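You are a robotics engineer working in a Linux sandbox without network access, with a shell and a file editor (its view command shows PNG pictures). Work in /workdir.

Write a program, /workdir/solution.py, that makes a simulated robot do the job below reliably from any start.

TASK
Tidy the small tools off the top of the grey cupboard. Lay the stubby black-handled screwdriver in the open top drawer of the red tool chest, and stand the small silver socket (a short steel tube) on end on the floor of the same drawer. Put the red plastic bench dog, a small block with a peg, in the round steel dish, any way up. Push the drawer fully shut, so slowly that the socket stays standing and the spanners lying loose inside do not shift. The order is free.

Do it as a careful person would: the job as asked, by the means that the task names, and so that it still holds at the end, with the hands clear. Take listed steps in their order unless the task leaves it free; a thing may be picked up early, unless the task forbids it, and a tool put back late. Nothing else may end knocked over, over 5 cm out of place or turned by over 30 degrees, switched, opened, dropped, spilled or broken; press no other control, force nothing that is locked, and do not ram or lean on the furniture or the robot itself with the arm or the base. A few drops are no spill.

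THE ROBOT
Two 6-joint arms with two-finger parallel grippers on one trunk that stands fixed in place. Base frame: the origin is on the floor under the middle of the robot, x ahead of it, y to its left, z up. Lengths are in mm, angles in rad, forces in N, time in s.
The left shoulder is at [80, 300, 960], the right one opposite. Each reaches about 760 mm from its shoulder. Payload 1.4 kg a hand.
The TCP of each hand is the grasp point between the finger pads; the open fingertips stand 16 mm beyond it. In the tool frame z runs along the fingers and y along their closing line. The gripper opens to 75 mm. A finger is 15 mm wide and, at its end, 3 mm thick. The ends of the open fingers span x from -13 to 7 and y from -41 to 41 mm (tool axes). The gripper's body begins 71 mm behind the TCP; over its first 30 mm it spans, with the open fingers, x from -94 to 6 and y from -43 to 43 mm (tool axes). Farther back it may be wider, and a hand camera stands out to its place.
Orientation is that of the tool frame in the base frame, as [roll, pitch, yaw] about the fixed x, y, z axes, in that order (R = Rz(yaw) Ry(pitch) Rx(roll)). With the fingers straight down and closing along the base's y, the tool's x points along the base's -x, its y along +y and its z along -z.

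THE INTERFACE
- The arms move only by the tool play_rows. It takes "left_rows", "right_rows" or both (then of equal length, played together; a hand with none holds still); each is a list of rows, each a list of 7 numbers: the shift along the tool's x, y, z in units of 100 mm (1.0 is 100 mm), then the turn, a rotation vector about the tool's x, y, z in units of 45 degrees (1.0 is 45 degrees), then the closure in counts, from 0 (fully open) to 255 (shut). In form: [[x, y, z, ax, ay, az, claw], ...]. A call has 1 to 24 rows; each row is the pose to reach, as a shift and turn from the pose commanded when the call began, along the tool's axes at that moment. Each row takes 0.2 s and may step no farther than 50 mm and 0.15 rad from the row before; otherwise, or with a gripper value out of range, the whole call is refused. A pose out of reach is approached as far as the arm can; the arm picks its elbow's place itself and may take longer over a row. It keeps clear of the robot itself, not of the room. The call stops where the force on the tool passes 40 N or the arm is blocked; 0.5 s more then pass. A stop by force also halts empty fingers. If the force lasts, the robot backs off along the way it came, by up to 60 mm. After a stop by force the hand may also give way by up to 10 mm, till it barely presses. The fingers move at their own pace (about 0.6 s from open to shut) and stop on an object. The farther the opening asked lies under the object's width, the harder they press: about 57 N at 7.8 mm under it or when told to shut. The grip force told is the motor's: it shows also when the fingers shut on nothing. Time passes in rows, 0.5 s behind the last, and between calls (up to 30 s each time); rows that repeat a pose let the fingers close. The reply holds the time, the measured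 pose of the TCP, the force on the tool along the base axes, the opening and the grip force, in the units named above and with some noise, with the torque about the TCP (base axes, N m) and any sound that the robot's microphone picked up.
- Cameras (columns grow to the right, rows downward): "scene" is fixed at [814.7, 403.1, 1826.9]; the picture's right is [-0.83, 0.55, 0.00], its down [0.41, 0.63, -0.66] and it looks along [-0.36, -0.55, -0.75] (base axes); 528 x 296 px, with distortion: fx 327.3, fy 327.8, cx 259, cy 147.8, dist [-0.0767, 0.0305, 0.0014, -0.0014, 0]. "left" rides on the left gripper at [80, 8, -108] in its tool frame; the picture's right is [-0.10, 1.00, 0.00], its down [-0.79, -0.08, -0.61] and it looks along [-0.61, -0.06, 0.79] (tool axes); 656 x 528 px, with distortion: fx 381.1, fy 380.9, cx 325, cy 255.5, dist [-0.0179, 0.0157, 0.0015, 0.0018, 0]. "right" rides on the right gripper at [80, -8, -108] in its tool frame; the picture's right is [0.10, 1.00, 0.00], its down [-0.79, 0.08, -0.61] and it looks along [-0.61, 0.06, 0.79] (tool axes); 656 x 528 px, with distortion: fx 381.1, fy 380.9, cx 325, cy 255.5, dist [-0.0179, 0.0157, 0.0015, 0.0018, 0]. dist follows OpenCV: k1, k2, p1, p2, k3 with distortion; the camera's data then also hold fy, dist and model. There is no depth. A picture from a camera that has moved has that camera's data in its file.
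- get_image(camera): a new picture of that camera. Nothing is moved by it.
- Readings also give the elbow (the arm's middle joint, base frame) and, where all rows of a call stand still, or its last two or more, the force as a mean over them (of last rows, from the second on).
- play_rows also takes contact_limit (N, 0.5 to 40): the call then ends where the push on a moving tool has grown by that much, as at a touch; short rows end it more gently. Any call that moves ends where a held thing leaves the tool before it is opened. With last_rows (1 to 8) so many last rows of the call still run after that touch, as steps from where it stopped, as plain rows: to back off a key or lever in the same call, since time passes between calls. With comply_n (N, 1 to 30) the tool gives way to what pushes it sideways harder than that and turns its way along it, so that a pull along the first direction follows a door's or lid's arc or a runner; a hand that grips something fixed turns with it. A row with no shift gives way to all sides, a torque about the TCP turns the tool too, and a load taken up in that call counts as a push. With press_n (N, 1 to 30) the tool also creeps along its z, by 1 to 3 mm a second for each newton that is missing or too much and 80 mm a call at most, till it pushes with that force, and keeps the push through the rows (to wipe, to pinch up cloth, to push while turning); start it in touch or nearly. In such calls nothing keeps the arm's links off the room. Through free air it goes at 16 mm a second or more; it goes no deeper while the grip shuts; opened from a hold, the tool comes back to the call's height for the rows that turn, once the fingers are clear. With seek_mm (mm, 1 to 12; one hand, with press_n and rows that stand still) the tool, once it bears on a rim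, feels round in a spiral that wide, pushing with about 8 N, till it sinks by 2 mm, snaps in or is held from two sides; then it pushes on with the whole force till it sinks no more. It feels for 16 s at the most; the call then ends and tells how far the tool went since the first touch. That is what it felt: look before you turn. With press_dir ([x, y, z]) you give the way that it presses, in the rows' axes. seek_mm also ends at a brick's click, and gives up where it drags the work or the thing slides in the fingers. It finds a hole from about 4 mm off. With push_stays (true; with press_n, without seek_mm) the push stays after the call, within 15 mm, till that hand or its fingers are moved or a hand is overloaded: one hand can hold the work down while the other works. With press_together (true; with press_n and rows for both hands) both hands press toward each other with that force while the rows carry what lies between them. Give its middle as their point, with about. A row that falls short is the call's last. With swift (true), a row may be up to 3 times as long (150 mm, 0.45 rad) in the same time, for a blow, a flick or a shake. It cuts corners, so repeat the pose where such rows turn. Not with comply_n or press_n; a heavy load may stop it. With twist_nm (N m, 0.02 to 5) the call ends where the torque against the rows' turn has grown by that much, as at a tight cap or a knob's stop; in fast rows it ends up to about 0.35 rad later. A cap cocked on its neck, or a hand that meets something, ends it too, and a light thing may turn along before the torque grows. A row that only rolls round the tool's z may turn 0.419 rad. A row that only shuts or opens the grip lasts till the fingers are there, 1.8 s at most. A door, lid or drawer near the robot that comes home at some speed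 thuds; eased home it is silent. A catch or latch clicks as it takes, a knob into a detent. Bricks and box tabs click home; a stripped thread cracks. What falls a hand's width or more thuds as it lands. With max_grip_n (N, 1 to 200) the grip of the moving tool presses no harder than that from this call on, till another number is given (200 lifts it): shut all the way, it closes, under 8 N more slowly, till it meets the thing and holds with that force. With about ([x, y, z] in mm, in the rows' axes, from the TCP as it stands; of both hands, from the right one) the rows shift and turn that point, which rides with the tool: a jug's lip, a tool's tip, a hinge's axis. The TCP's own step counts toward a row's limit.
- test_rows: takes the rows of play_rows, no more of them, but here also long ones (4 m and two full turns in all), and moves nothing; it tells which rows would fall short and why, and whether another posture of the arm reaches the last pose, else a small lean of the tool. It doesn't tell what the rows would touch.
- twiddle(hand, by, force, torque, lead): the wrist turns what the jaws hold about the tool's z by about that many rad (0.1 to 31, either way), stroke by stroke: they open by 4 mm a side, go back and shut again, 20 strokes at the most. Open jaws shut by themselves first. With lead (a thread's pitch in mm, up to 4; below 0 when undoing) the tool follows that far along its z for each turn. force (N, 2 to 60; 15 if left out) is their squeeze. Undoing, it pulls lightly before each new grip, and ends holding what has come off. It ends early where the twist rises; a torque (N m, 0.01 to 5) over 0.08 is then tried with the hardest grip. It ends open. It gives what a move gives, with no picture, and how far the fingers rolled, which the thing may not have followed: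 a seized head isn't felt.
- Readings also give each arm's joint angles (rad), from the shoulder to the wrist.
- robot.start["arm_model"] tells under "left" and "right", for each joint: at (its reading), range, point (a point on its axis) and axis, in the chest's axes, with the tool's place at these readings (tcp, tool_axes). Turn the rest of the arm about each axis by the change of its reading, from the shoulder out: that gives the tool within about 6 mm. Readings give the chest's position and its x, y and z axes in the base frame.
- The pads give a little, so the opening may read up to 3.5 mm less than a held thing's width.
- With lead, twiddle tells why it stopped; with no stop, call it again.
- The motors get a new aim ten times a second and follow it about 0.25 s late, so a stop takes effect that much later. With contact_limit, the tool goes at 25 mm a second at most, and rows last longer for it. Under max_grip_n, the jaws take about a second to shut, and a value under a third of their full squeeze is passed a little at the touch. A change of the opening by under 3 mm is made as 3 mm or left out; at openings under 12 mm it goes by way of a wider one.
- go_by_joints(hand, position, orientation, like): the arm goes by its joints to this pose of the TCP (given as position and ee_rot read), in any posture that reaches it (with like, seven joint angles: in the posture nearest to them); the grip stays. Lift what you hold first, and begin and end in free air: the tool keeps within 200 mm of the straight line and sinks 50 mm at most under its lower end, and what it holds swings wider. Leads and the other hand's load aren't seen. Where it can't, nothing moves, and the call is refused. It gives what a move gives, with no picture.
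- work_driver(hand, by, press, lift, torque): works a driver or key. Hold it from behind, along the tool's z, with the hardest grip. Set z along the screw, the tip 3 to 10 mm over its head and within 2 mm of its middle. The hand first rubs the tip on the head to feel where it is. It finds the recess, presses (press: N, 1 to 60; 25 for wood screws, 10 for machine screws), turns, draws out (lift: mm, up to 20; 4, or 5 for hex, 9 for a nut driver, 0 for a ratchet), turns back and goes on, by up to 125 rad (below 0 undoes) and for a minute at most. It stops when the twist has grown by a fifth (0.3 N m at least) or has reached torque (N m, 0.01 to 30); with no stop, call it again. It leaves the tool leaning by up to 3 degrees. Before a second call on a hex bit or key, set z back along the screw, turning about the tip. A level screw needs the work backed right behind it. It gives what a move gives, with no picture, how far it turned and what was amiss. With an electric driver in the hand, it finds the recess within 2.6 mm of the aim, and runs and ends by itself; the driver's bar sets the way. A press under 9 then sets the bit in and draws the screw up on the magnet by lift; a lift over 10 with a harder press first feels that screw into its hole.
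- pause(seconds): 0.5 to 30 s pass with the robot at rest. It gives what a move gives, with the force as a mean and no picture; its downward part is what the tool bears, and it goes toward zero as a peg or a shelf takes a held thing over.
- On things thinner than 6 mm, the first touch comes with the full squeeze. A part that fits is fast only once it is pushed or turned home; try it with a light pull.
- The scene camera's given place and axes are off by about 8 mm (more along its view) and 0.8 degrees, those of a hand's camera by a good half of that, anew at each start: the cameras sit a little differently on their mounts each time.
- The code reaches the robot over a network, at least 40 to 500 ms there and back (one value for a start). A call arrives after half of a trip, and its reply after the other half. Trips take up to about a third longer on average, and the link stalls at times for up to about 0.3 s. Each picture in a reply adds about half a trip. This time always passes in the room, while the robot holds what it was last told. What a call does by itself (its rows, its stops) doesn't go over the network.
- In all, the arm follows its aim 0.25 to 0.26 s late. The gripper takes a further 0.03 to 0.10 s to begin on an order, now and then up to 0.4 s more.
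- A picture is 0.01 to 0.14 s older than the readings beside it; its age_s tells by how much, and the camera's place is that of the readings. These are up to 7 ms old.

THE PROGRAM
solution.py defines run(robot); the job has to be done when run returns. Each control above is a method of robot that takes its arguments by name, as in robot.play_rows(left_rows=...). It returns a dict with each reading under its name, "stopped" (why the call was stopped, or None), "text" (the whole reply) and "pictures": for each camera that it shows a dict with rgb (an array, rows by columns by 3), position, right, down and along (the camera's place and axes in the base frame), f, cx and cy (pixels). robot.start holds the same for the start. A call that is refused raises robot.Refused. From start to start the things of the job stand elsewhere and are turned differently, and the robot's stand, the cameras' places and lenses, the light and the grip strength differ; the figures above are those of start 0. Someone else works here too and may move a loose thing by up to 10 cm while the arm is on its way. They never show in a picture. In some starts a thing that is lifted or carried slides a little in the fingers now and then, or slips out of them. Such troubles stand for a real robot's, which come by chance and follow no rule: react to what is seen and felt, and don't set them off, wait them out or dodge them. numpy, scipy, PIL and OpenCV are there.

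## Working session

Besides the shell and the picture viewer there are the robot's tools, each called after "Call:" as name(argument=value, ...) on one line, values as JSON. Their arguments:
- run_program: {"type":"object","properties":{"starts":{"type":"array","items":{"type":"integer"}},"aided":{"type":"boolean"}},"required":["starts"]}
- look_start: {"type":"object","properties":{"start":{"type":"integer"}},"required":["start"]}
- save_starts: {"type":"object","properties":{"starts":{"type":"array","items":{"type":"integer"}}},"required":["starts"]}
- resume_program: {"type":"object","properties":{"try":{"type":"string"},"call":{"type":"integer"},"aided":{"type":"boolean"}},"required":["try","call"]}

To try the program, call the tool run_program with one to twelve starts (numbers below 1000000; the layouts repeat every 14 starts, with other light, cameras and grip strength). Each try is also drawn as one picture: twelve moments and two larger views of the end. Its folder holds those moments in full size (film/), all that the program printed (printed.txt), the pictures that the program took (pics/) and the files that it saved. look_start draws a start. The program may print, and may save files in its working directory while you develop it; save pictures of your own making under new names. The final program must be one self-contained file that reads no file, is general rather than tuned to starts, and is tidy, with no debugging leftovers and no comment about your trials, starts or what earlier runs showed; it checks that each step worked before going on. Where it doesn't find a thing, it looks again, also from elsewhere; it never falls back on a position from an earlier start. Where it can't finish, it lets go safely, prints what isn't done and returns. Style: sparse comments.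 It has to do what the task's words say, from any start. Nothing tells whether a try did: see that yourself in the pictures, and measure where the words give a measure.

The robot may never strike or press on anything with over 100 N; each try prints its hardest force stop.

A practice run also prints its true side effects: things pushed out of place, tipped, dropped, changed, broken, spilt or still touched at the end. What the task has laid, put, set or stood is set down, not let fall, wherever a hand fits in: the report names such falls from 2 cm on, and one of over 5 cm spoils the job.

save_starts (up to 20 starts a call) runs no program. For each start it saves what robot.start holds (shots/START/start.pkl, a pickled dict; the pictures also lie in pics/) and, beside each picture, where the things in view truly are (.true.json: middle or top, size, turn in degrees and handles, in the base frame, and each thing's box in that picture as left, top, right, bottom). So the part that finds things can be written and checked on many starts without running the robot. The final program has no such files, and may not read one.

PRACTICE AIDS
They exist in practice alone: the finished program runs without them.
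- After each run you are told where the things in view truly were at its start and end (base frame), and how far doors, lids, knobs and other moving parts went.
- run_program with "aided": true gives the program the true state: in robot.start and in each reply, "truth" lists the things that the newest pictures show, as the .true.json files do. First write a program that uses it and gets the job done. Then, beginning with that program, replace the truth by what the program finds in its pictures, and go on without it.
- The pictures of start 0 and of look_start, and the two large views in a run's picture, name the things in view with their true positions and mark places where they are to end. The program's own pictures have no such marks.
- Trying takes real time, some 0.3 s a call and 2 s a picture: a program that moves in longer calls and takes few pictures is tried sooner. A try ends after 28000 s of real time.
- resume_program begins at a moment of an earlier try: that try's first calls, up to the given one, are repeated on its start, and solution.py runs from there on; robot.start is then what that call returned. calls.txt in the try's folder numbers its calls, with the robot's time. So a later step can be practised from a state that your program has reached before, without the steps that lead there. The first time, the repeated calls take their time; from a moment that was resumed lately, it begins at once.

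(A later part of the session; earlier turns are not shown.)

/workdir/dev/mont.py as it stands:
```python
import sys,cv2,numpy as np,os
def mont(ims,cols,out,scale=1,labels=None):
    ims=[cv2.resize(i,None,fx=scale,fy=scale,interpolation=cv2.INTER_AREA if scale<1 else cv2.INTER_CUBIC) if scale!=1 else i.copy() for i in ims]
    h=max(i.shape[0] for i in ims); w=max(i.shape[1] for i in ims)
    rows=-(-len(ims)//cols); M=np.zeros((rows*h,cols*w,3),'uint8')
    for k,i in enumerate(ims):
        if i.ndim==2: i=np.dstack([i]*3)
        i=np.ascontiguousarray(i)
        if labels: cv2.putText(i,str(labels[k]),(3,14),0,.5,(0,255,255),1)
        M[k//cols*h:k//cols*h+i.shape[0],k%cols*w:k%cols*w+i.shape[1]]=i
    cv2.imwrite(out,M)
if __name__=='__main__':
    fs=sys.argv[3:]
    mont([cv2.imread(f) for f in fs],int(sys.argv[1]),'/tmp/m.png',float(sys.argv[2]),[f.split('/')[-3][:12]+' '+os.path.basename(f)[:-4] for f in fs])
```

```bash
cd /workdir; ls; ls dev runs; wc -l dev/*.py; cat dev/kin.py dev/base.py dev/cam.py
```

```text
dev
pics
runs
shots
solution.py
start0
dev:
ba.py
ba2.py
base.py
cam.py
e1.py
e2.py
e3.py
e4.py
kin.py
lines.py
mk.sh
mont.py
plotrays.py

runs:
002_start6
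003_start0
003_start12
003_start3
003_start6
004_start13
005_start13
006_start15
006_start16
006_start18
006_start19
006_start21
006_start22
006_start23
006_start24
   51 dev/ba.py
   93 dev/ba2.py
   62 dev/base.py
   61 dev/cam.py
   14 dev/e1.py
   23 dev/e2.py
   12 dev/e3.py
   23 dev/e4.py
   31 dev/kin.py
   25 dev/lines.py
   14 dev/mont.py
   20 dev/plotrays.py
  429 total
import numpy as np, pickle
from scipy.spatial.transform import Rotation as Rot
DOWN=np.diag([-1.,1.,-1.])
def rv(v): return Rot.from_rotvec(v).as_matrix()
def tool(az,lean,roll=0):
    return rv([0,0,np.radians(az)])@rv([0,-np.radians(lean),0])@DOWN@rv([0,0,np.radians(roll)])
class Kin:
    def __init__(s,start,side):
        m=start['arm_model'][side]; keep=[0,1,3,4,5,6]
        c=np.array(start['chest position'])
        s.at=np.array(m['at'])[keep]; s.range=np.array(m['range'])[keep]
        s.pt=np.array(m['point'])[keep]+c; s.ax=np.array(m['axis'])[keep]; s.ax/=np.linalg.norm(s.ax,axis=1)[:,None]
        s.tcp=np.array(m['tcp'])+c; s.R=Rot.from_matrix(np.array(m['tool_axes']).T).as_matrix()
    def fk(s,q):
        R=np.eye(3); t=np.zeros(3); P=[];A=[]
        Rs=Rot.from_rotvec(s.ax*(q-s.at)[:,None]).as_matrix()
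        for i in range(6):
            p=R@s.pt[i]+t; P.append(p); A.append(R@s.ax[i])
            t=R@(s.pt[i]-Rs[i]@s.pt[i])+t; R=R@Rs[i]
        return R@s.tcp+t,R@s.R,np.array(P),np.array(A)
    def ik(s,p,R,q0=None):
        q=np.array([np.arctan2(p[1]-s.pt[0,1],p[0]-s.pt[0,0])*s.ax[0,2],.6,1.4,.6,1.57,0]) if q0 is None else q0.copy()
        lo=s.range[:,0].copy(); lo[2]=.26
        for it in range(60):
            p1,R1,P,A=s.fk(q)
            e=np.r_[p-p1,200*Rot.from_matrix(R@R1.T).as_rotvec()]
            if np.abs(e).max()<.05: break
            J=np.vstack([np.cross(A,p1-P).T,200*A.T])
            d=np.linalg.solve(J.T@J+50*np.eye(6),J.T@e)
            q=np.clip(q+d*min(1,.4/np.abs(d).max()),lo,s.range[:,1])
        return q,np.linalg.norm(e)
import time
LOG=[]
def say(*a): print(*a,file=open('say.txt','a'))
def rec(tag,r,**kw):
    d=dict(r); d['pictures']={k:{a:b for a,b in v.items() if a!='rgb'} for k,v in d.get('pictures',{}).items()}; d['tag']=tag; d.update(kw); LOG.append(d); return r
def dump():
    pickle.dump(LOG,open('log.pkl','wb'))
class Arm:
    def __init__(s,robot,side):
        s.robot=robot; s.side=side; s.kin=Kin(robot.start,side); s.r=robot.start; s.claw=0
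        s.cp,s.cR=s.pose()
    def pose(s):
        return np.array(s.r[s.side+'_position']),Rot.from_euler('xyz',s.r[s.side+'_ee_rot']).as_matrix()
    def joints(s,p,R):
        s.r=s.robot.go_by_joints(hand=s.side,position=list(map(float,p)),orientation=list(map(float,Rot.from_matrix(R).as_euler('xyz'))))
        s.cp,s.cR=np.array(p,float),R
        rec('joints',s.r,cp=s.cp,cR=s.cR); s.show('joints')
    def move(s,p,R=None,step=25,claw=None,hold=0,**kw):
        R=s.cR if R is None else R
        if claw is not None: s.claw=claw
        p=np.array(p,float)
        n=max(1,int(np.ceil(max(np.linalg.norm(p-s.cp)/step,np.linalg.norm(Rot.from_matrix(s.cR.T@R).as_rotvec())/.12))))
        while n>0:
            m=min(n,24-hold)
            d=s.cR.T@(p-s.cp); w=Rot.from_matrix(s.cR.T@R).as_rotvec()
            rows=[[*map(float,d*i/n/100),*map(float,w*i/n/(np.pi/4)),s.claw] for i in range(1,m+1)]
            rows+=[rows[-1]]*hold
            s.r=s.robot.play_rows(**{s.side+'_rows':rows},**kw)
            s.cp=s.cp+s.cR@d*m/n; s.cR=s.cR@rv(w*m/n); n-=m
            rec('move',s.r,cp=s.cp,cR=s.cR); s.show('move')
            if s.r['stopped']: print(s.r['text']); return False
        return True
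    def show(s,tag):
        p,R=s.pose()
        say(tag,'t',s.r['time'],'cmd',s.cp.round(1),'err',(p-s.cp).round(1),np.degrees(Rot.from_matrix(R@s.cR.T).as_rotvec()).round(2),'F',s.r[s.side+'_force'],'open',s.r[s.side+'_opening'],list(s.r.get('pictures',{})))
    def look(s,cam=None):
        r=s.robot.get_image(camera=cam or s.side); rec('look',r,cp=s.cp,cR=s.cR,prev={k:v for k,v in s.r.items() if k not in('pictures','truth')}); return r
    def polar(s,az,r,z):
        return np.array([60+r*np.cos(np.radians(az)),(300 if s.side=='left' else -300)+r*np.sin(np.radians(az)),z])
    def glide(s,p,R):
        q1,e=s.kin.ik(np.array(p,float),R)
        if e>1: print('UNREACHABLE',p,e); return False
        q0,e=s.kin.ik(s.cp,s.cR)
        n=int(np.clip(np.ceil(np.abs(q1-q0).max()/.07),3,22))
        for n in range(n,99):
            P=[s.kin.fk(q0+(q1-q0)*(.5-.5*np.cos(np.pi*i/n)))[:2] for i in range(n+1)]
            if max(max(np.linalg.norm(a[0]-b[0])/45,np.linalg.norm(Rot.from_matrix(a[1].T@b[1]).as_rotvec())/.14) for a,b in zip(P,P[1:]))<1: break
        P=P[1:]+P[-1:]
        while P:
            rows=[[*map(float,s.cR.T@(a-s.cp)/100),*map(float,Rot.from_matrix(s.cR.T@b).as_rotvec()/(np.pi/4)),s.claw] for a,b in P[:20]]
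            s.r=s.robot.play_rows(**{s.side+'_rows':rows})
            s.cp,s.cR=P[:20][-1]; P=P[20:]; rec('move',s.r,cp=s.cp,cR=s.cR); s.show('glide')
        if s.r['stopped'] or 'out of reach' in s.r['text']: print(s.r['text'])
        return True
def truth(name):
    for d in LOG[::-1]:
        for t in d.get('truth',[]):
            if t['name'].endswith(name): return t
def minlean(a,p,az,roll=0):
    for lean in range(0,80,2):
        q,e=a.kin.ik(np.array(p,float),tool(az,lean,roll))
        if e<.5 and q[2]>.55 and q[3]<1.48: return lean
import numpy as np, cv2, pickle, glob, json
from kin import *
from mont import mont
class Cam:
    def __init__(s,pic):
        s.rgb=pic['rgb']; s.K=np.array([[pic['f'],0,pic['cx']],[0,pic['fy'],pic['cy']],[0,0,1]]); s.d=np.array(pic['dist'],float)
        s.R=Rot.from_matrix(np.array([pic['right'],pic['down'],pic['along']]).T).as_matrix(); s.p=np.array(pic['position'],float)
        s.R0,s.p0,s.K0=s.R.copy(),s.p.copy(),s.K.copy()
    def set(s,e):
        s.R=rv(np.radians(e[:3]))@s.R0; s.p=s.p0+e[3:6]
        if len(e)>6: s.K=s.K0.copy(); s.K[[0,1],[0,1]]*=1+e[6]/100
        return s
    def proj(s,P):
        c=(np.asarray(P,float)-s.p)@s.R; z=np.where(c[...,2]>1,c[...,2],np.nan); x=c[...,0]/z; y=c[...,1]/z
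        r=x*x+y*y; r=np.where(r<2,r,np.nan); k1,k2,p1,p2=s.d[:4]; g=1+k1*r+k2*r*r
        return np.stack([s.K[0,0]*(x*g+2*p1*x*y+p2*(r+2*x*x))+s.K[0,2],s.K[1,1]*(y*g+p1*(r+2*y*y)+2*p2*x*y)+s.K[1,2]],-1)
    def ray(s,uv):
        n=cv2.undistortPoints(np.asarray(uv,float).reshape(-1,1,2),s.K,s.d).reshape(-1,2)
        return (np.c_[n,np.ones(len(n))]@s.R.T).reshape(np.shape(uv)[:-1]+(3,))
    def onz(s,uv,z):
        r=s.ray(uv); return s.p+r*((z-s.p[2])/r[...,2])[...,None]
def load(run):
    f=glob.glob(f'/workdir/runs/{run}/log.pkl')[0]; L=pickle.load(open(f,'rb'))
    for cam in ('right','left','scene'):
        fs=sorted(glob.glob(f[:-7]+f'pics/*_{cam}.png'),key=lambda n:int(n.split('/')[-1].split('_')[0])); ds=[d['pictures'][cam] for d in L if cam in d.get('pictures',{})]
        for a,b in zip(fs,ds):
            if 'rgb' not in b: b['rgb']=cv2.imread(a)[...,::-1].copy()
    return L
def things(L):
    T={}
    for d in L:
        for t in d.get('truth',[]): T.setdefault(t['name'],t)
    return T
def offset(T):
    h=T['top tool chest drawer']['handles'][0]; return np.array([h[0]-206,h[1]+750,0.])
def hand_mask(shape=(528,656),grow=14):
    m=np.zeros(shape,'uint8')
    cv2.fillPoly(m,[np.int32([(228,200),(240,205),(222,395),(420,395),(405,225),(440,215),(490,290),(590,370),(620,410),(530,528),(90,528),(20,410),(90,330),(195,250)])],1)
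    return cv2.dilate(m,np.ones((2*grow+1,)*2,'uint8'))>0
HM=hand_mask()
def segments(c,minlen=25):
    g=c.rgb.astype('f4'); out=[]
    for im in (np.sqrt(g.mean(2)/255)*255,):
        im=cv2.undistort(im,c.K,c.d)
        L=cv2.createLineSegmentDetector(cv2.LSD_REFINE_STD,.8,.6,1.0).detect(np.uint8(im))[0]
        if L is not None: out.append(L.reshape(-1,2,2))
    S=np.concatenate(out); ln=np.linalg.norm(S[:,0]-S[:,1],axis=1); mid=np.int32(S.mean(1))
    ok=(ln>minlen)&~HM[mid[:,1].clip(0,527),mid[:,0].clip(0,655)]&(mid.min(1)>5)&(mid[:,0]<650)
    return S[ok],ln[ok]
def manhattan(c):
    S,ln=segments(c)
    r=np.concatenate([S,np.ones((len(S),2,1))],2)@np.linalg.inv(c.K).T
    n=np.cross(r[:,0],r[:,1]); n/=np.linalg.norm(n,axis=1)[:,None]; n=n@c.R0.T
    w=np.zeros(3); sig=(.3/ln*40/ln**.5*.2+.002)
    for sc in (.06,.04,.03,.02,.012,.008,.005,.003,.002,.001,0,0):
        m=n@rv(w).T; k=np.abs(m).argmin(1); e=m[np.arange(len(m)),k]
        J=np.cross(m,np.eye(3)[k]); s2=sig**2+sc**2
        W=np.minimum(ln,150)/60/s2/(1+e*e/s2/2)**2
        H=J.T@(J*W[:,None])+np.eye(3)/.08**2
        w=w-np.linalg.solve(H,J.T@(W*e)+w/.08**2)
    return np.degrees(w),np.degrees(np.sqrt(np.diag(np.linalg.inv(H)))),(np.abs(e)<2*sig).sum()
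```

```bash
cd /workdir; cat dev/ba2.py dev/lines.py dev/plotrays.py dev/e4.py dev/mont.py
```

```text
from ba import *
def segs2(c):
    f=cv2.undistort(c.rgb,c.K,c.d).astype('f4'); out=[]
    lum=np.sqrt(f.mean(2)/255)*255; red=np.sqrt(np.clip(f[...,0]-np.maximum(f[...,1],f[...,2])*1.15,0,255)+9)*16
    for ch,im in enumerate((lum,red)):
        L=cv2.createLineSegmentDetector(cv2.LSD_REFINE_STD,.8,.6 if ch==0 else .9,1.0 if ch==0 else 2.0).detect(np.uint8(im.clip(0,255)))[0]
        if L is None: continue
        S=L.reshape(-1,2,2).astype(float)+.125; ln=np.linalg.norm(S[:,0]-S[:,1],axis=1); mid=np.int32(S.mean(1))
        ok=(ln>18)&~HM[mid[:,1].clip(0,527),mid[:,0].clip(0,655)]&(mid.min(1)>5)&(mid[:,0]<650)
        r=np.concatenate([S[ok],np.ones((ok.sum(),2,1))],2)@np.linalg.inv(c.K).T
        out.append((r/np.linalg.norm(r,axis=2,keepdims=True),ln[ok],np.full(ok.sum(),ch),S[ok]))
    return [np.concatenate(v) for v in zip(*out)]
def gather2(runs):
    D=[]
    for k,run in enumerate(runs):
        L=load(run); T=things(L); o=offset(T); kin=Kin(L[0],'right')
        for d in L:
            if d['tag']=='look' and 'right' in d['pictures']:
                c=Cam(d['pictures']['right']); w,s,n=manhattan(c); c.set(np.r_[w,0,0,0])
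                r,ln,ch,S=segs2(c); q=np.array(d['prev']['right_joint angles'])[[0,1,3,4,5,6]]
                p,R,P,A=kin.fk(q)
                B=np.zeros((7,NP)); B[:3,:6]=A.T; B[3:6,:6]=np.cross(A,c.p0-P).T*np.pi/180; B[:3,6:9]=R; B[3:6,9:12]=c.R0; B[6,12]=1; B[:3,13:15]=np.eye(3)[:,:2]; B[3:6,13:15]=np.cross(np.eye(3)[:2],c.p0-P[0]).T*np.pi/180; B[3:6,15:18]=np.eye(3)
                D.append(dict(k=k,c=c,w=w,sd=s.max(),r=r,ln=ln,ch=ch,S=S,o=o,T=T,q=q,B=B,Rt=R,tcp=p,cp=d['cp'],eps=np.zeros(6),kin=kin,run=run,F=d['prev']['right_force']))
    X=np.zeros((len(runs),NP))
    for k in range(len(runs)):
        ds=[d for d in D if d['k']==k and d['sd']<.25]
        B=np.concatenate([d['B'][:3] for d in ds]); y=np.concatenate([d['w'] for d in ds]); W=np.ones(len(y))
        for it in range(5):
            X[k]=np.linalg.solve(B.T@(B*W[:,None])/.09+np.diag(1/PRI**2),B.T@(W*y)/.09); W=1/(1+((B@X[k]-y)/.4)**2)
    return D,X
PRI=np.array([1,1,1,2,2,2,.4,.4,.4,3,3,6,2,.5,.5,3,3,3]); NP=18
def ba2(D,X,M,V,tols,eps=(.1,.1,.1,.3,.3,.3),verbose=True,PRI=PRI):
    names=list(V); n=len(D); K=len(X); eps=np.array(eps)
    for tol in tols:
        N=6*n+NP*K+len(names); H=np.zeros((N,N)); g=np.zeros(N); stat={m:[] for m in M}
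        for i,d in enumerate(D):
            e=d['B']@X[d['k']]+d['B'][:,:6]@d['eps']; d['e']=e
            c=d['c'].set(e); rc=d['r']*[1,1,1+e[6]/100]; rc/=np.linalg.norm(rc,axis=2,keepdims=True); r=rc@c.R.T; dr=(rc*[0,0,.01])@c.R.T; p=c.p-d['o']; best=np.full(len(r),1e9); info=[None]*len(r)
            ns=np.cross(r[:,0],r[:,1]); ns/=np.linalg.norm(ns,axis=1)[:,None]
            for m,(ax,u,v,lo,hi,ch,side) in M.items():
                P=np.zeros(3); a,b=OTH[ax]; P[a]=V.get(u,u); P[b]=V.get(v,v); E=np.eye(3)[ax]
                w=P-p; w[ax]=0; dist=np.linalg.norm(w); nn=np.cross(w,E)/dist
                res=r@nn*381; along=r@w/dist; s=p[ax]+r[...,ax]*dist/np.where(along>0,along,np.nan)
                ok=(d['ch']==ch)&(s.min(1)>lo-10)&(s.max(1)<hi+10)&(np.abs(res).max(1)<tol)&(np.abs(res[:,0]-res[:,1])<.6+.02*d['ln'])
                if side is not None: ok&=ns@np.array(side)<0
                for j in np.nonzero(ok&(np.abs(res).max(1)<best))[0]: best[j]=np.abs(res[j]).max(); info[j]=(m,nn,res[j],along[j]/dist,(u,a),(v,b))
            d['info']=info; h=np.zeros((7+len(names),)*2); gg=np.zeros(7+len(names)); d['n']=0
            for j,inf in enumerate(info):
                if inf is None:
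                    if d['ch'][j]==0 and d['ln'][j]>25:
                        k=np.abs(ns[j]).argmin(); sig=2.4/d['ln'][j]**1.5+.002; er=ns[j,k]; n2=np.cross(r[j,0]+dr[j,0],r[j,1]+dr[j,1]); J=np.r_[np.cross(ns[j],np.eye(3)[k])*np.pi/180,0,0,0,n2[k]/np.linalg.norm(n2)-er]
                        W=.5/sig**2/(1+er*er/(sig**2+(tol/1000)**2)/2)**2; h[:7,:7]+=W*np.outer(J,J); gg[:7]+=W*J*er
                    continue
                m,nn,res,inv,ua,vb=inf; stat[m].append(res.mean()); d['n']+=d['ln'][j]
                for e in (0,1):
                    J=np.zeros(7+len(names)); J[:3]=np.cross(r[j,e],nn)*381*np.pi/180; J[3:6]=nn*inv[e]*381; J[6]=dr[j,e]@nn*381
                    for nm,a in (ua,vb):
                        if nm in V: J[7+names.index(nm)]=-nn[a]*inv[e]*381
                    W=min(d['ln'][j],120)/60/.36/(1+(res[e]/tol*2)**2)
                    h+=W*np.outer(J,J); gg+=W*J*res[e]
            for P,uv in d.get('pts',[]):
                r0=c.proj(P)-uv; J=np.array([(c.set(d['e']+.01*v).proj(P)-uv-r0)/.01 for v in np.eye(7)]).T; c.set(d['e'])
                W=1/(1+r0@r0/4); h[:7,:7]+=W*J.T@J; gg[:7]+=W*J.T@r0; d['dogres']=r0
            idx=list(range(6*i,6*i+6))+list(range(6*n+NP*d['k'],6*n+NP*d['k']+NP))+list(range(6*n+NP*K,N))
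            T=np.zeros((7+len(names),len(idx))); T[:7,:6]=d['B'][:,:6]; T[:7,6:6+NP]=d['B']; T[7:,6+NP:]=np.eye(len(names))
            H[np.ix_(idx,idx)]+=T.T@h@T; g[idx]+=T.T@gg
        pr=np.r_[np.tile(1/eps**2,n),np.tile(1/PRI**2,K)]; cur=np.r_[np.concatenate([d['eps'] for d in D]),X.ravel()]
        H+=np.diag(np.r_[pr,[.02]*len(names)]); g[:len(pr)]+=pr*cur
        x=-np.linalg.solve(H,g)
        for i,d in enumerate(D): d['eps']=d['eps']+x[6*i:6*i+6]
        X+=x[6*n:6*n+NP*K].reshape(K,NP)
        for j,nm in enumerate(names): V[nm]+=x[6*n+NP*K+j]
    for d in D: d['e']=d['B']@X[d['k']]+d['B'][:,:6]@d['eps']; d['c'].set(d['e'])
    if verbose:
        print({k:round(float(v),1) for k,v in V.items()}); print({m:(len(v),round(float(np.mean(v)),1),round(float(np.std(v)),1)) for m,v in stat.items() if v})
        print('eps sd',np.std([d['eps'] for d in D],0),'dog',np.sqrt(np.mean([d['dogres']**2 for d in D if 'dogres' in d],0)))
def overlay(d,M,V,segs=True,extra=()):
    c=d['c']; im=np.uint8((c.rgb[...,::-1]/255)**.7*255).copy()
    def draw(P,col):
        uv=c.proj(P); uv=uv[np.isfinite(uv).all(1)]
        if len(uv)>1: cv2.polylines(im,[np.int32(uv*16)],False,col,1,cv2.LINE_AA,4)
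    for m,(ax,u,v,lo,hi,ch,side) in M.items():
        P=np.zeros((80,3)); a,b=OTH[ax]; P[:,a]=V.get(u,u); P[:,b]=V.get(v,v); P[:,ax]=np.linspace(lo,hi,80)
        uv=c.proj(P+d['o'])
        for w in uv[np.isfinite(uv).all(1)]: cv2.circle(im,np.int32(w*16),14,(0,255,0) if ch==0 else (255,255,0),-1,cv2.LINE_AA,4)
    t=d['T']['bench dog']
    for p in dogpts(t['centre'],t['yaw']):
        uv=c.proj(p+0)
        if np.isfinite(uv).all(): cv2.polylines(im,[cv2.convexHull(np.int32(uv*16))],True,(255,255,0),1,cv2.LINE_AA,4)
    a=np.linspace(0,6.3,50)
    for nm,r,z in (('thirteen millimetre socket',9,928),('steel parts dish',73,942)):
        P=np.array(d['T'][nm]['centre']); draw(np.c_[P[0]+r*np.cos(a),P[1]+r*np.sin(a),a*0+z],(0,255,255))
    return im
from cam import *
np.set_printoptions(suppress=True,linewidth=200,precision=2)
def seg_rays(c):
    S,ln=segments(c,18)
    r=np.concatenate([S,np.ones((len(S),2,1))],2)@np.linalg.inv(c.K).T
    g=cv2.GaussianBlur(cv2.undistort(c.rgb,c.K,c.d).astype('f4').mean(2),(0,0),.7)
    return r/np.linalg.norm(r,axis=2,keepdims=True),ln
def dogmask(rgb):
    f=rgb.astype('f4')+4
    return ((f[...,0]-f[...,1])/(f[...,0]+f[...,1])>.33)&(f[...,1]>1.1*f[...,2])
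def dogpts(P,yaw):
    h=np.array([[x,y,z] for x in(-21.5,21.5) for y in(-13,13) for z in (22,41)],float)
    a=np.linspace(0,6.28,16,endpoint=False); p=np.array([[9.5*np.cos(t),9.5*np.sin(t),z] for t in a for z in (0,22)])
    R=rv([0,0,np.radians(yaw)]); o=np.array([P[0],P[1],900])
    return h@R.T+o,p@R.T+o
def gather(runs):
    D=[]
    for k,run in enumerate(runs):
        L=load(run); T=things(L); o=offset(T)
        for d in L:
            if d['tag']=='look' and 'right' in d['pictures']:
                c=Cam(d['pictures']['right']); w,s,n=manhattan(c); c.set(np.r_[w,0,0,0])
                r,ln=seg_rays(c)
                D.append(dict(k=k,c=c,w=w,sd=s.max(),r=r,ln=ln,o=o,T=T,q=np.array(d['prev']['right_joint angles'])[[0,1,3,4,5,6]],tcp=np.array(d['prev']['right_position']),Rt=Rot.from_euler('xyz',d['prev']['right_ee_rot']).as_matrix(),cp=d['cp']))
    return D
from lines import *
D=pickle.load(open('/tmp/D.pkl','rb'))
ims=[]
for ax,(a,b),(a0,a1),(b0,b1) in ((1,(0,2),(160,620),(760,1000)),(0,(1,2),(-560,-100),(760,1000)),(2,(0,1),(160,620),(-500,-260))):
    S=3.5; acc=np.zeros((int((b1-b0)*S),int((a1-a0)*S)),'f4')
    for d in D:
        if d['sd']>.35: continue
        c=d['c']; r=d['r']@c.R.T; n=np.cross(r[:,0],r[:,1]); n/=np.linalg.norm(n,axis=1)[:,None]
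        m=np.zeros(acc.shape,'uint8')
        for ri,ni,l in zip(r,n,d['ln']):
            if abs(ni[ax])<.3/l+.004:
                v=ri.mean(0); p=c.p-d['o']; q=p+v*2000
                f=lambda p:(int((p[a]-a0)*S),int((b1-p[b])*S))
                cv2.line(m,f(p),f(q),255,1,cv2.LINE_AA)
        acc+=m/255
    im=np.dstack([np.uint8(np.clip(cv2.GaussianBlur(acc,(0,0),1)*30,0,255))]*3)
    for x in range(a0,a1,20): cv2.putText(im,str(x),(int((x-a0)*S),12),0,.4,(0,255,255)); cv2.line(im,(int((x-a0)*S),0),(int((x-a0)*S),2000),(0,70,0))
    for y in range(b0,b1,20): cv2.putText(im,str(y),(0,int((b1-y)*S)),0,.4,(0,255,255)); cv2.line(im,(0,int((b1-y)*S)),(2000,int((b1-y)*S)),(0,70,0))
    ims.append(im)
mont(ims[:2],1,'/tmp/m.png'); cv2.imwrite('/tmp/m2.png',ims[2])
def run(robot):
    rec('start',robot.start)
    a=Arm(robot,'right'); rng=np.random.default_rng(int(robot.start['right_position'][0]*10+robot.start['pictures']['scene']['position'][0]*10)%9999)
    p,R=a.pose()
    a.move([p[0],p[1],1010],tool(0,8))
    a.joints(a.polar(-15,320,1075),tool(-15,18))
    for az,r,z,lean,roll in [(-15,320,1075,18,0),(5,345,1100,23,0),(28,360,1130,29,0),(-42,300,1055,13,0),(-62,280,1030,6,25),(-25,290,1045,11,-25),(-55,230,1060,25,-30),(-70,300,1000,25,-45)]:
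        a.glide(a.polar(az,r,z),tool(az,lean,roll)); a.look()
    a.glide(a.polar(-30,330,1080),tool(-30,25))
    for name in ('thirteen millimetre socket','screwdriver','bench dog'):
        t=truth(name)
        if t is None: print('no',name); continue
        c=np.array(t.get('handles',[t['centre']])[0])
        az=np.degrees(np.arctan2(c[1]+300,c[0]-60)); u=np.array([np.cos(np.radians(az)),np.sin(np.radians(az)),0])
        roll=rng.uniform(-60,60) if name=='screwdriver' else 0
        a.glide(a.polar(az,440,1080),tool(az,30))
        for back,up in ((60,105),(25,62)):
            p=c-u*back+[0,0,up]
            lean=minlean(a,p,az,roll)
            if lean is None or lean>56: continue
            a.glide(p,tool(az,lean,roll)); a.look()
        a.glide(a.polar(az,440,1080),tool(az,30))
    dump()
import sys,cv2,numpy as np,os
def mont(ims,cols,out,scale=1,labels=None):
    ims=[cv2.resize(i,None,fx=scale,fy=scale,interpolation=cv2.INTER_AREA if scale<1 else cv2.INTER_CUBIC) if scale!=1 else i.copy() for i in ims]
    h=max(i.shape[0] for i in ims); w=max(i.shape[1] for i in ims)
    rows=-(-len(ims)//cols); M=np.zeros((rows*h,cols*w,3),'uint8')
    for k,i in enumerate(ims):
        if i.ndim==2: i=np.dstack([i]*3)
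        i=np.ascontiguousarray(i)
        if labels: cv2.putText(i,str(labels[k]),(3,14),0,.5,(0,255,255),1)
        M[k//cols*h:k//cols*h+i.shape[0],k%cols*w:k%cols*w+i.shape[1]]=i
    cv2.imwrite(out,M)
if __name__=='__main__':
    fs=sys.argv[3:]
    mont([cv2.imread(f) for f in fs],int(sys.argv[1]),'/tmp/m.png',float(sys.argv[2]),[f.split('/')[-3][:12]+' '+os.path.basename(f)[:-4] for f in fs])
```

```bash
cd /workdir; cat dev/ba.py; ls runs/006_start15 runs/006_start15/pics; python3 dev/mont.py 3 0.85 $(ls runs/006_start15/pics/*_right.png | head -12)
```

```text
from lines import *
import scipy.sparse as sp, scipy.sparse.linalg as spl
OTH={0:(1,2),1:(0,2),2:(0,1)}
# name: axis, the two other coordinates (numbers are fixed, names are free), extent
def ba(D,M,V,tols=(6,4,3,2,2,1.5,1.5),st=3.,sr=.3,verbose=True):
    names=list(V); n=len(D); K=max(d['k'] for d in D)+1
    for d in D: d.setdefault('e',np.r_[d['w'],d['t']])
    for tol in tols:
        N=6*n+6*K+len(names); H=np.zeros((N,N)); g=np.zeros(N); stat={m:[] for m in M}
        for i,d in enumerate(D):
            c=d['c'].set(d['e']); r=d['r']@c.R.T; p=c.p-d['o']; best=np.full(len(r),1e9); info=[None]*len(r)
            for m,(ax,u,v,lo,hi) in M.items():
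                P=np.zeros(3); a,b=OTH[ax]; P[a]=V.get(u,u); P[b]=V.get(v,v); E=np.eye(3)[ax]
                w=P-p; w[ax]=0; dist=np.linalg.norm(w); nn=np.cross(w,E)/dist
                res=r@nn*381; along=r@w/dist; s=p[ax]+r[...,ax]*dist/np.where(along>0,along,np.nan)
                ok=(s.min(1)>lo-10)&(s.max(1)<hi+10)&(np.abs(res).max(1)<tol)&(np.abs(res[:,0]-res[:,1])<.6+.02*d['ln'])
                for j in np.nonzero(ok&(np.abs(res).max(1)<best))[0]: best[j]=np.abs(res[j]).max(); info[j]=(m,nn,res[j],along[j]/dist,(u,a),(v,b))
            d['n']=0
            for j,inf in enumerate(info):
                if inf is None: continue
                m,nn,res,inv,ua,vb=inf; stat[m].append(res.mean()); d['n']+=d['ln'][j]
                for e in (0,1):
                    idx=list(range(6*i,6*i+6)); J=list(np.cross(r[j,e],nn)*381*np.pi/180)+list(nn*inv[e]*381)
                    for nm,a in (ua,vb):
                        if nm in V: idx.append(6*n+6*K+names.index(nm)); J.append(-nn[a]*inv[e]*381)
                    J=np.array(J); W=min(d['ln'][j],120)/60/.25/(1+(res[e]/tol*2)**2)
                    H[np.ix_(idx,idx)]+=W*np.outer(J,J); g[idx]+=W*J*res[e]
            d['H']=H[6*i:6*i+6,6*i:6*i+6].copy()
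            B=np.kron(np.eye(2),d['Rt'].T); W=np.diag([1/sr**2]*3+[1/st**2]*3)
            if abs(d['q'][5])>.2: W=W/16
            idx=list(range(6*i,6*i+6))+list(range(6*n+6*d['k'],6*n+6*d['k']+6)); J=np.c_[B,-np.eye(6)]
            H[np.ix_(idx,idx)]+=J.T@W@J; g[idx]+=J.T@W@B@d['e']
            for P,uv in d.get('pts',[]):
                r0=c.proj(P)-uv; J=np.array([(c.set(d['e']+.01*v).proj(P)-uv-r0)/.01 for v in np.eye(6)]).T; c.set(d['e'])
                W=1/(1+r0@r0/4); H[6*i:6*i+6,6*i:6*i+6]+=W*J.T@J; g[6*i:6*i+6]+=W*J.T@r0
        H+=np.diag([0]*(6*n)+[1e-4]*(6*K)+[.02]*len(names))
        x=-np.linalg.solve(H,g)
        for i,d in enumerate(D): d['e']=d['e']+x[6*i:6*i+6]; d['c'].set(d['e'])
        for j,nm in enumerate(names): V[nm]+=x[6*n+6*K+j]
    if verbose:
        print({k:round(v,1) for k,v in V.items()}); print({m:(len(v),round(float(np.mean(v)),1),round(float(np.std(v)),1)) for m,v in stat.items() if v})
def dogobs(D):
    for d in D:
        c=d['c']; t=d['T']['bench dog']; parts=dogpts(t['centre'],t['yaw']); uv=c.proj(np.concatenate(parts))
        if not np.isfinite(uv).all() or uv.min()<15 or uv[:,0].max()>640 or uv[:,1].max()>500 or HM[np.int32(uv[:,1]),np.int32(uv[:,0])].any(): continue
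        n,lab,st,cen=cv2.connectedComponentsWithStats(np.uint8(dogmask(c.rgb)))
        j=np.argmin(np.linalg.norm(cen-uv.mean(0),axis=1)+1e3*(st[:,4]<150))
        m=np.zeros((528*4,656*4),'uint8')
        for p in parts: cv2.fillConvexPoly(m,cv2.convexHull(np.int32(c.proj(p)*4+2)),1)
        ys,xs=np.nonzero(m); cm=np.array([xs.mean()-1.5,ys.mean()-1.5])/4
        d['pts']=[(np.array(t['centre']),cen[j]-cm+c.proj(t['centre']))]
runs/006_start15:
calls.txt
film
film.png
log.pkl
pics
printed.txt
say.txt
solution.py

runs/006_start15/pics:
000_left.json
000_left.png
000_right.json
000_right.png
000_scene.json
000_scene.png
004_right.json
004_right.png
007_right.json
007_right.png
009_right.json
009_right.png
012_right.json
012_right.png
014_right.json
014_right.png
017_right.json
017_right.png
019_right.json
019_right.png
021_right.json
021_right.png
026_right.json
026_right.png
029_right.json
029_right.png
034_right.json
034_right.png
036_right.json
036_right.png
041_right.json
041_right.png
044_right.json
044_right.png
```

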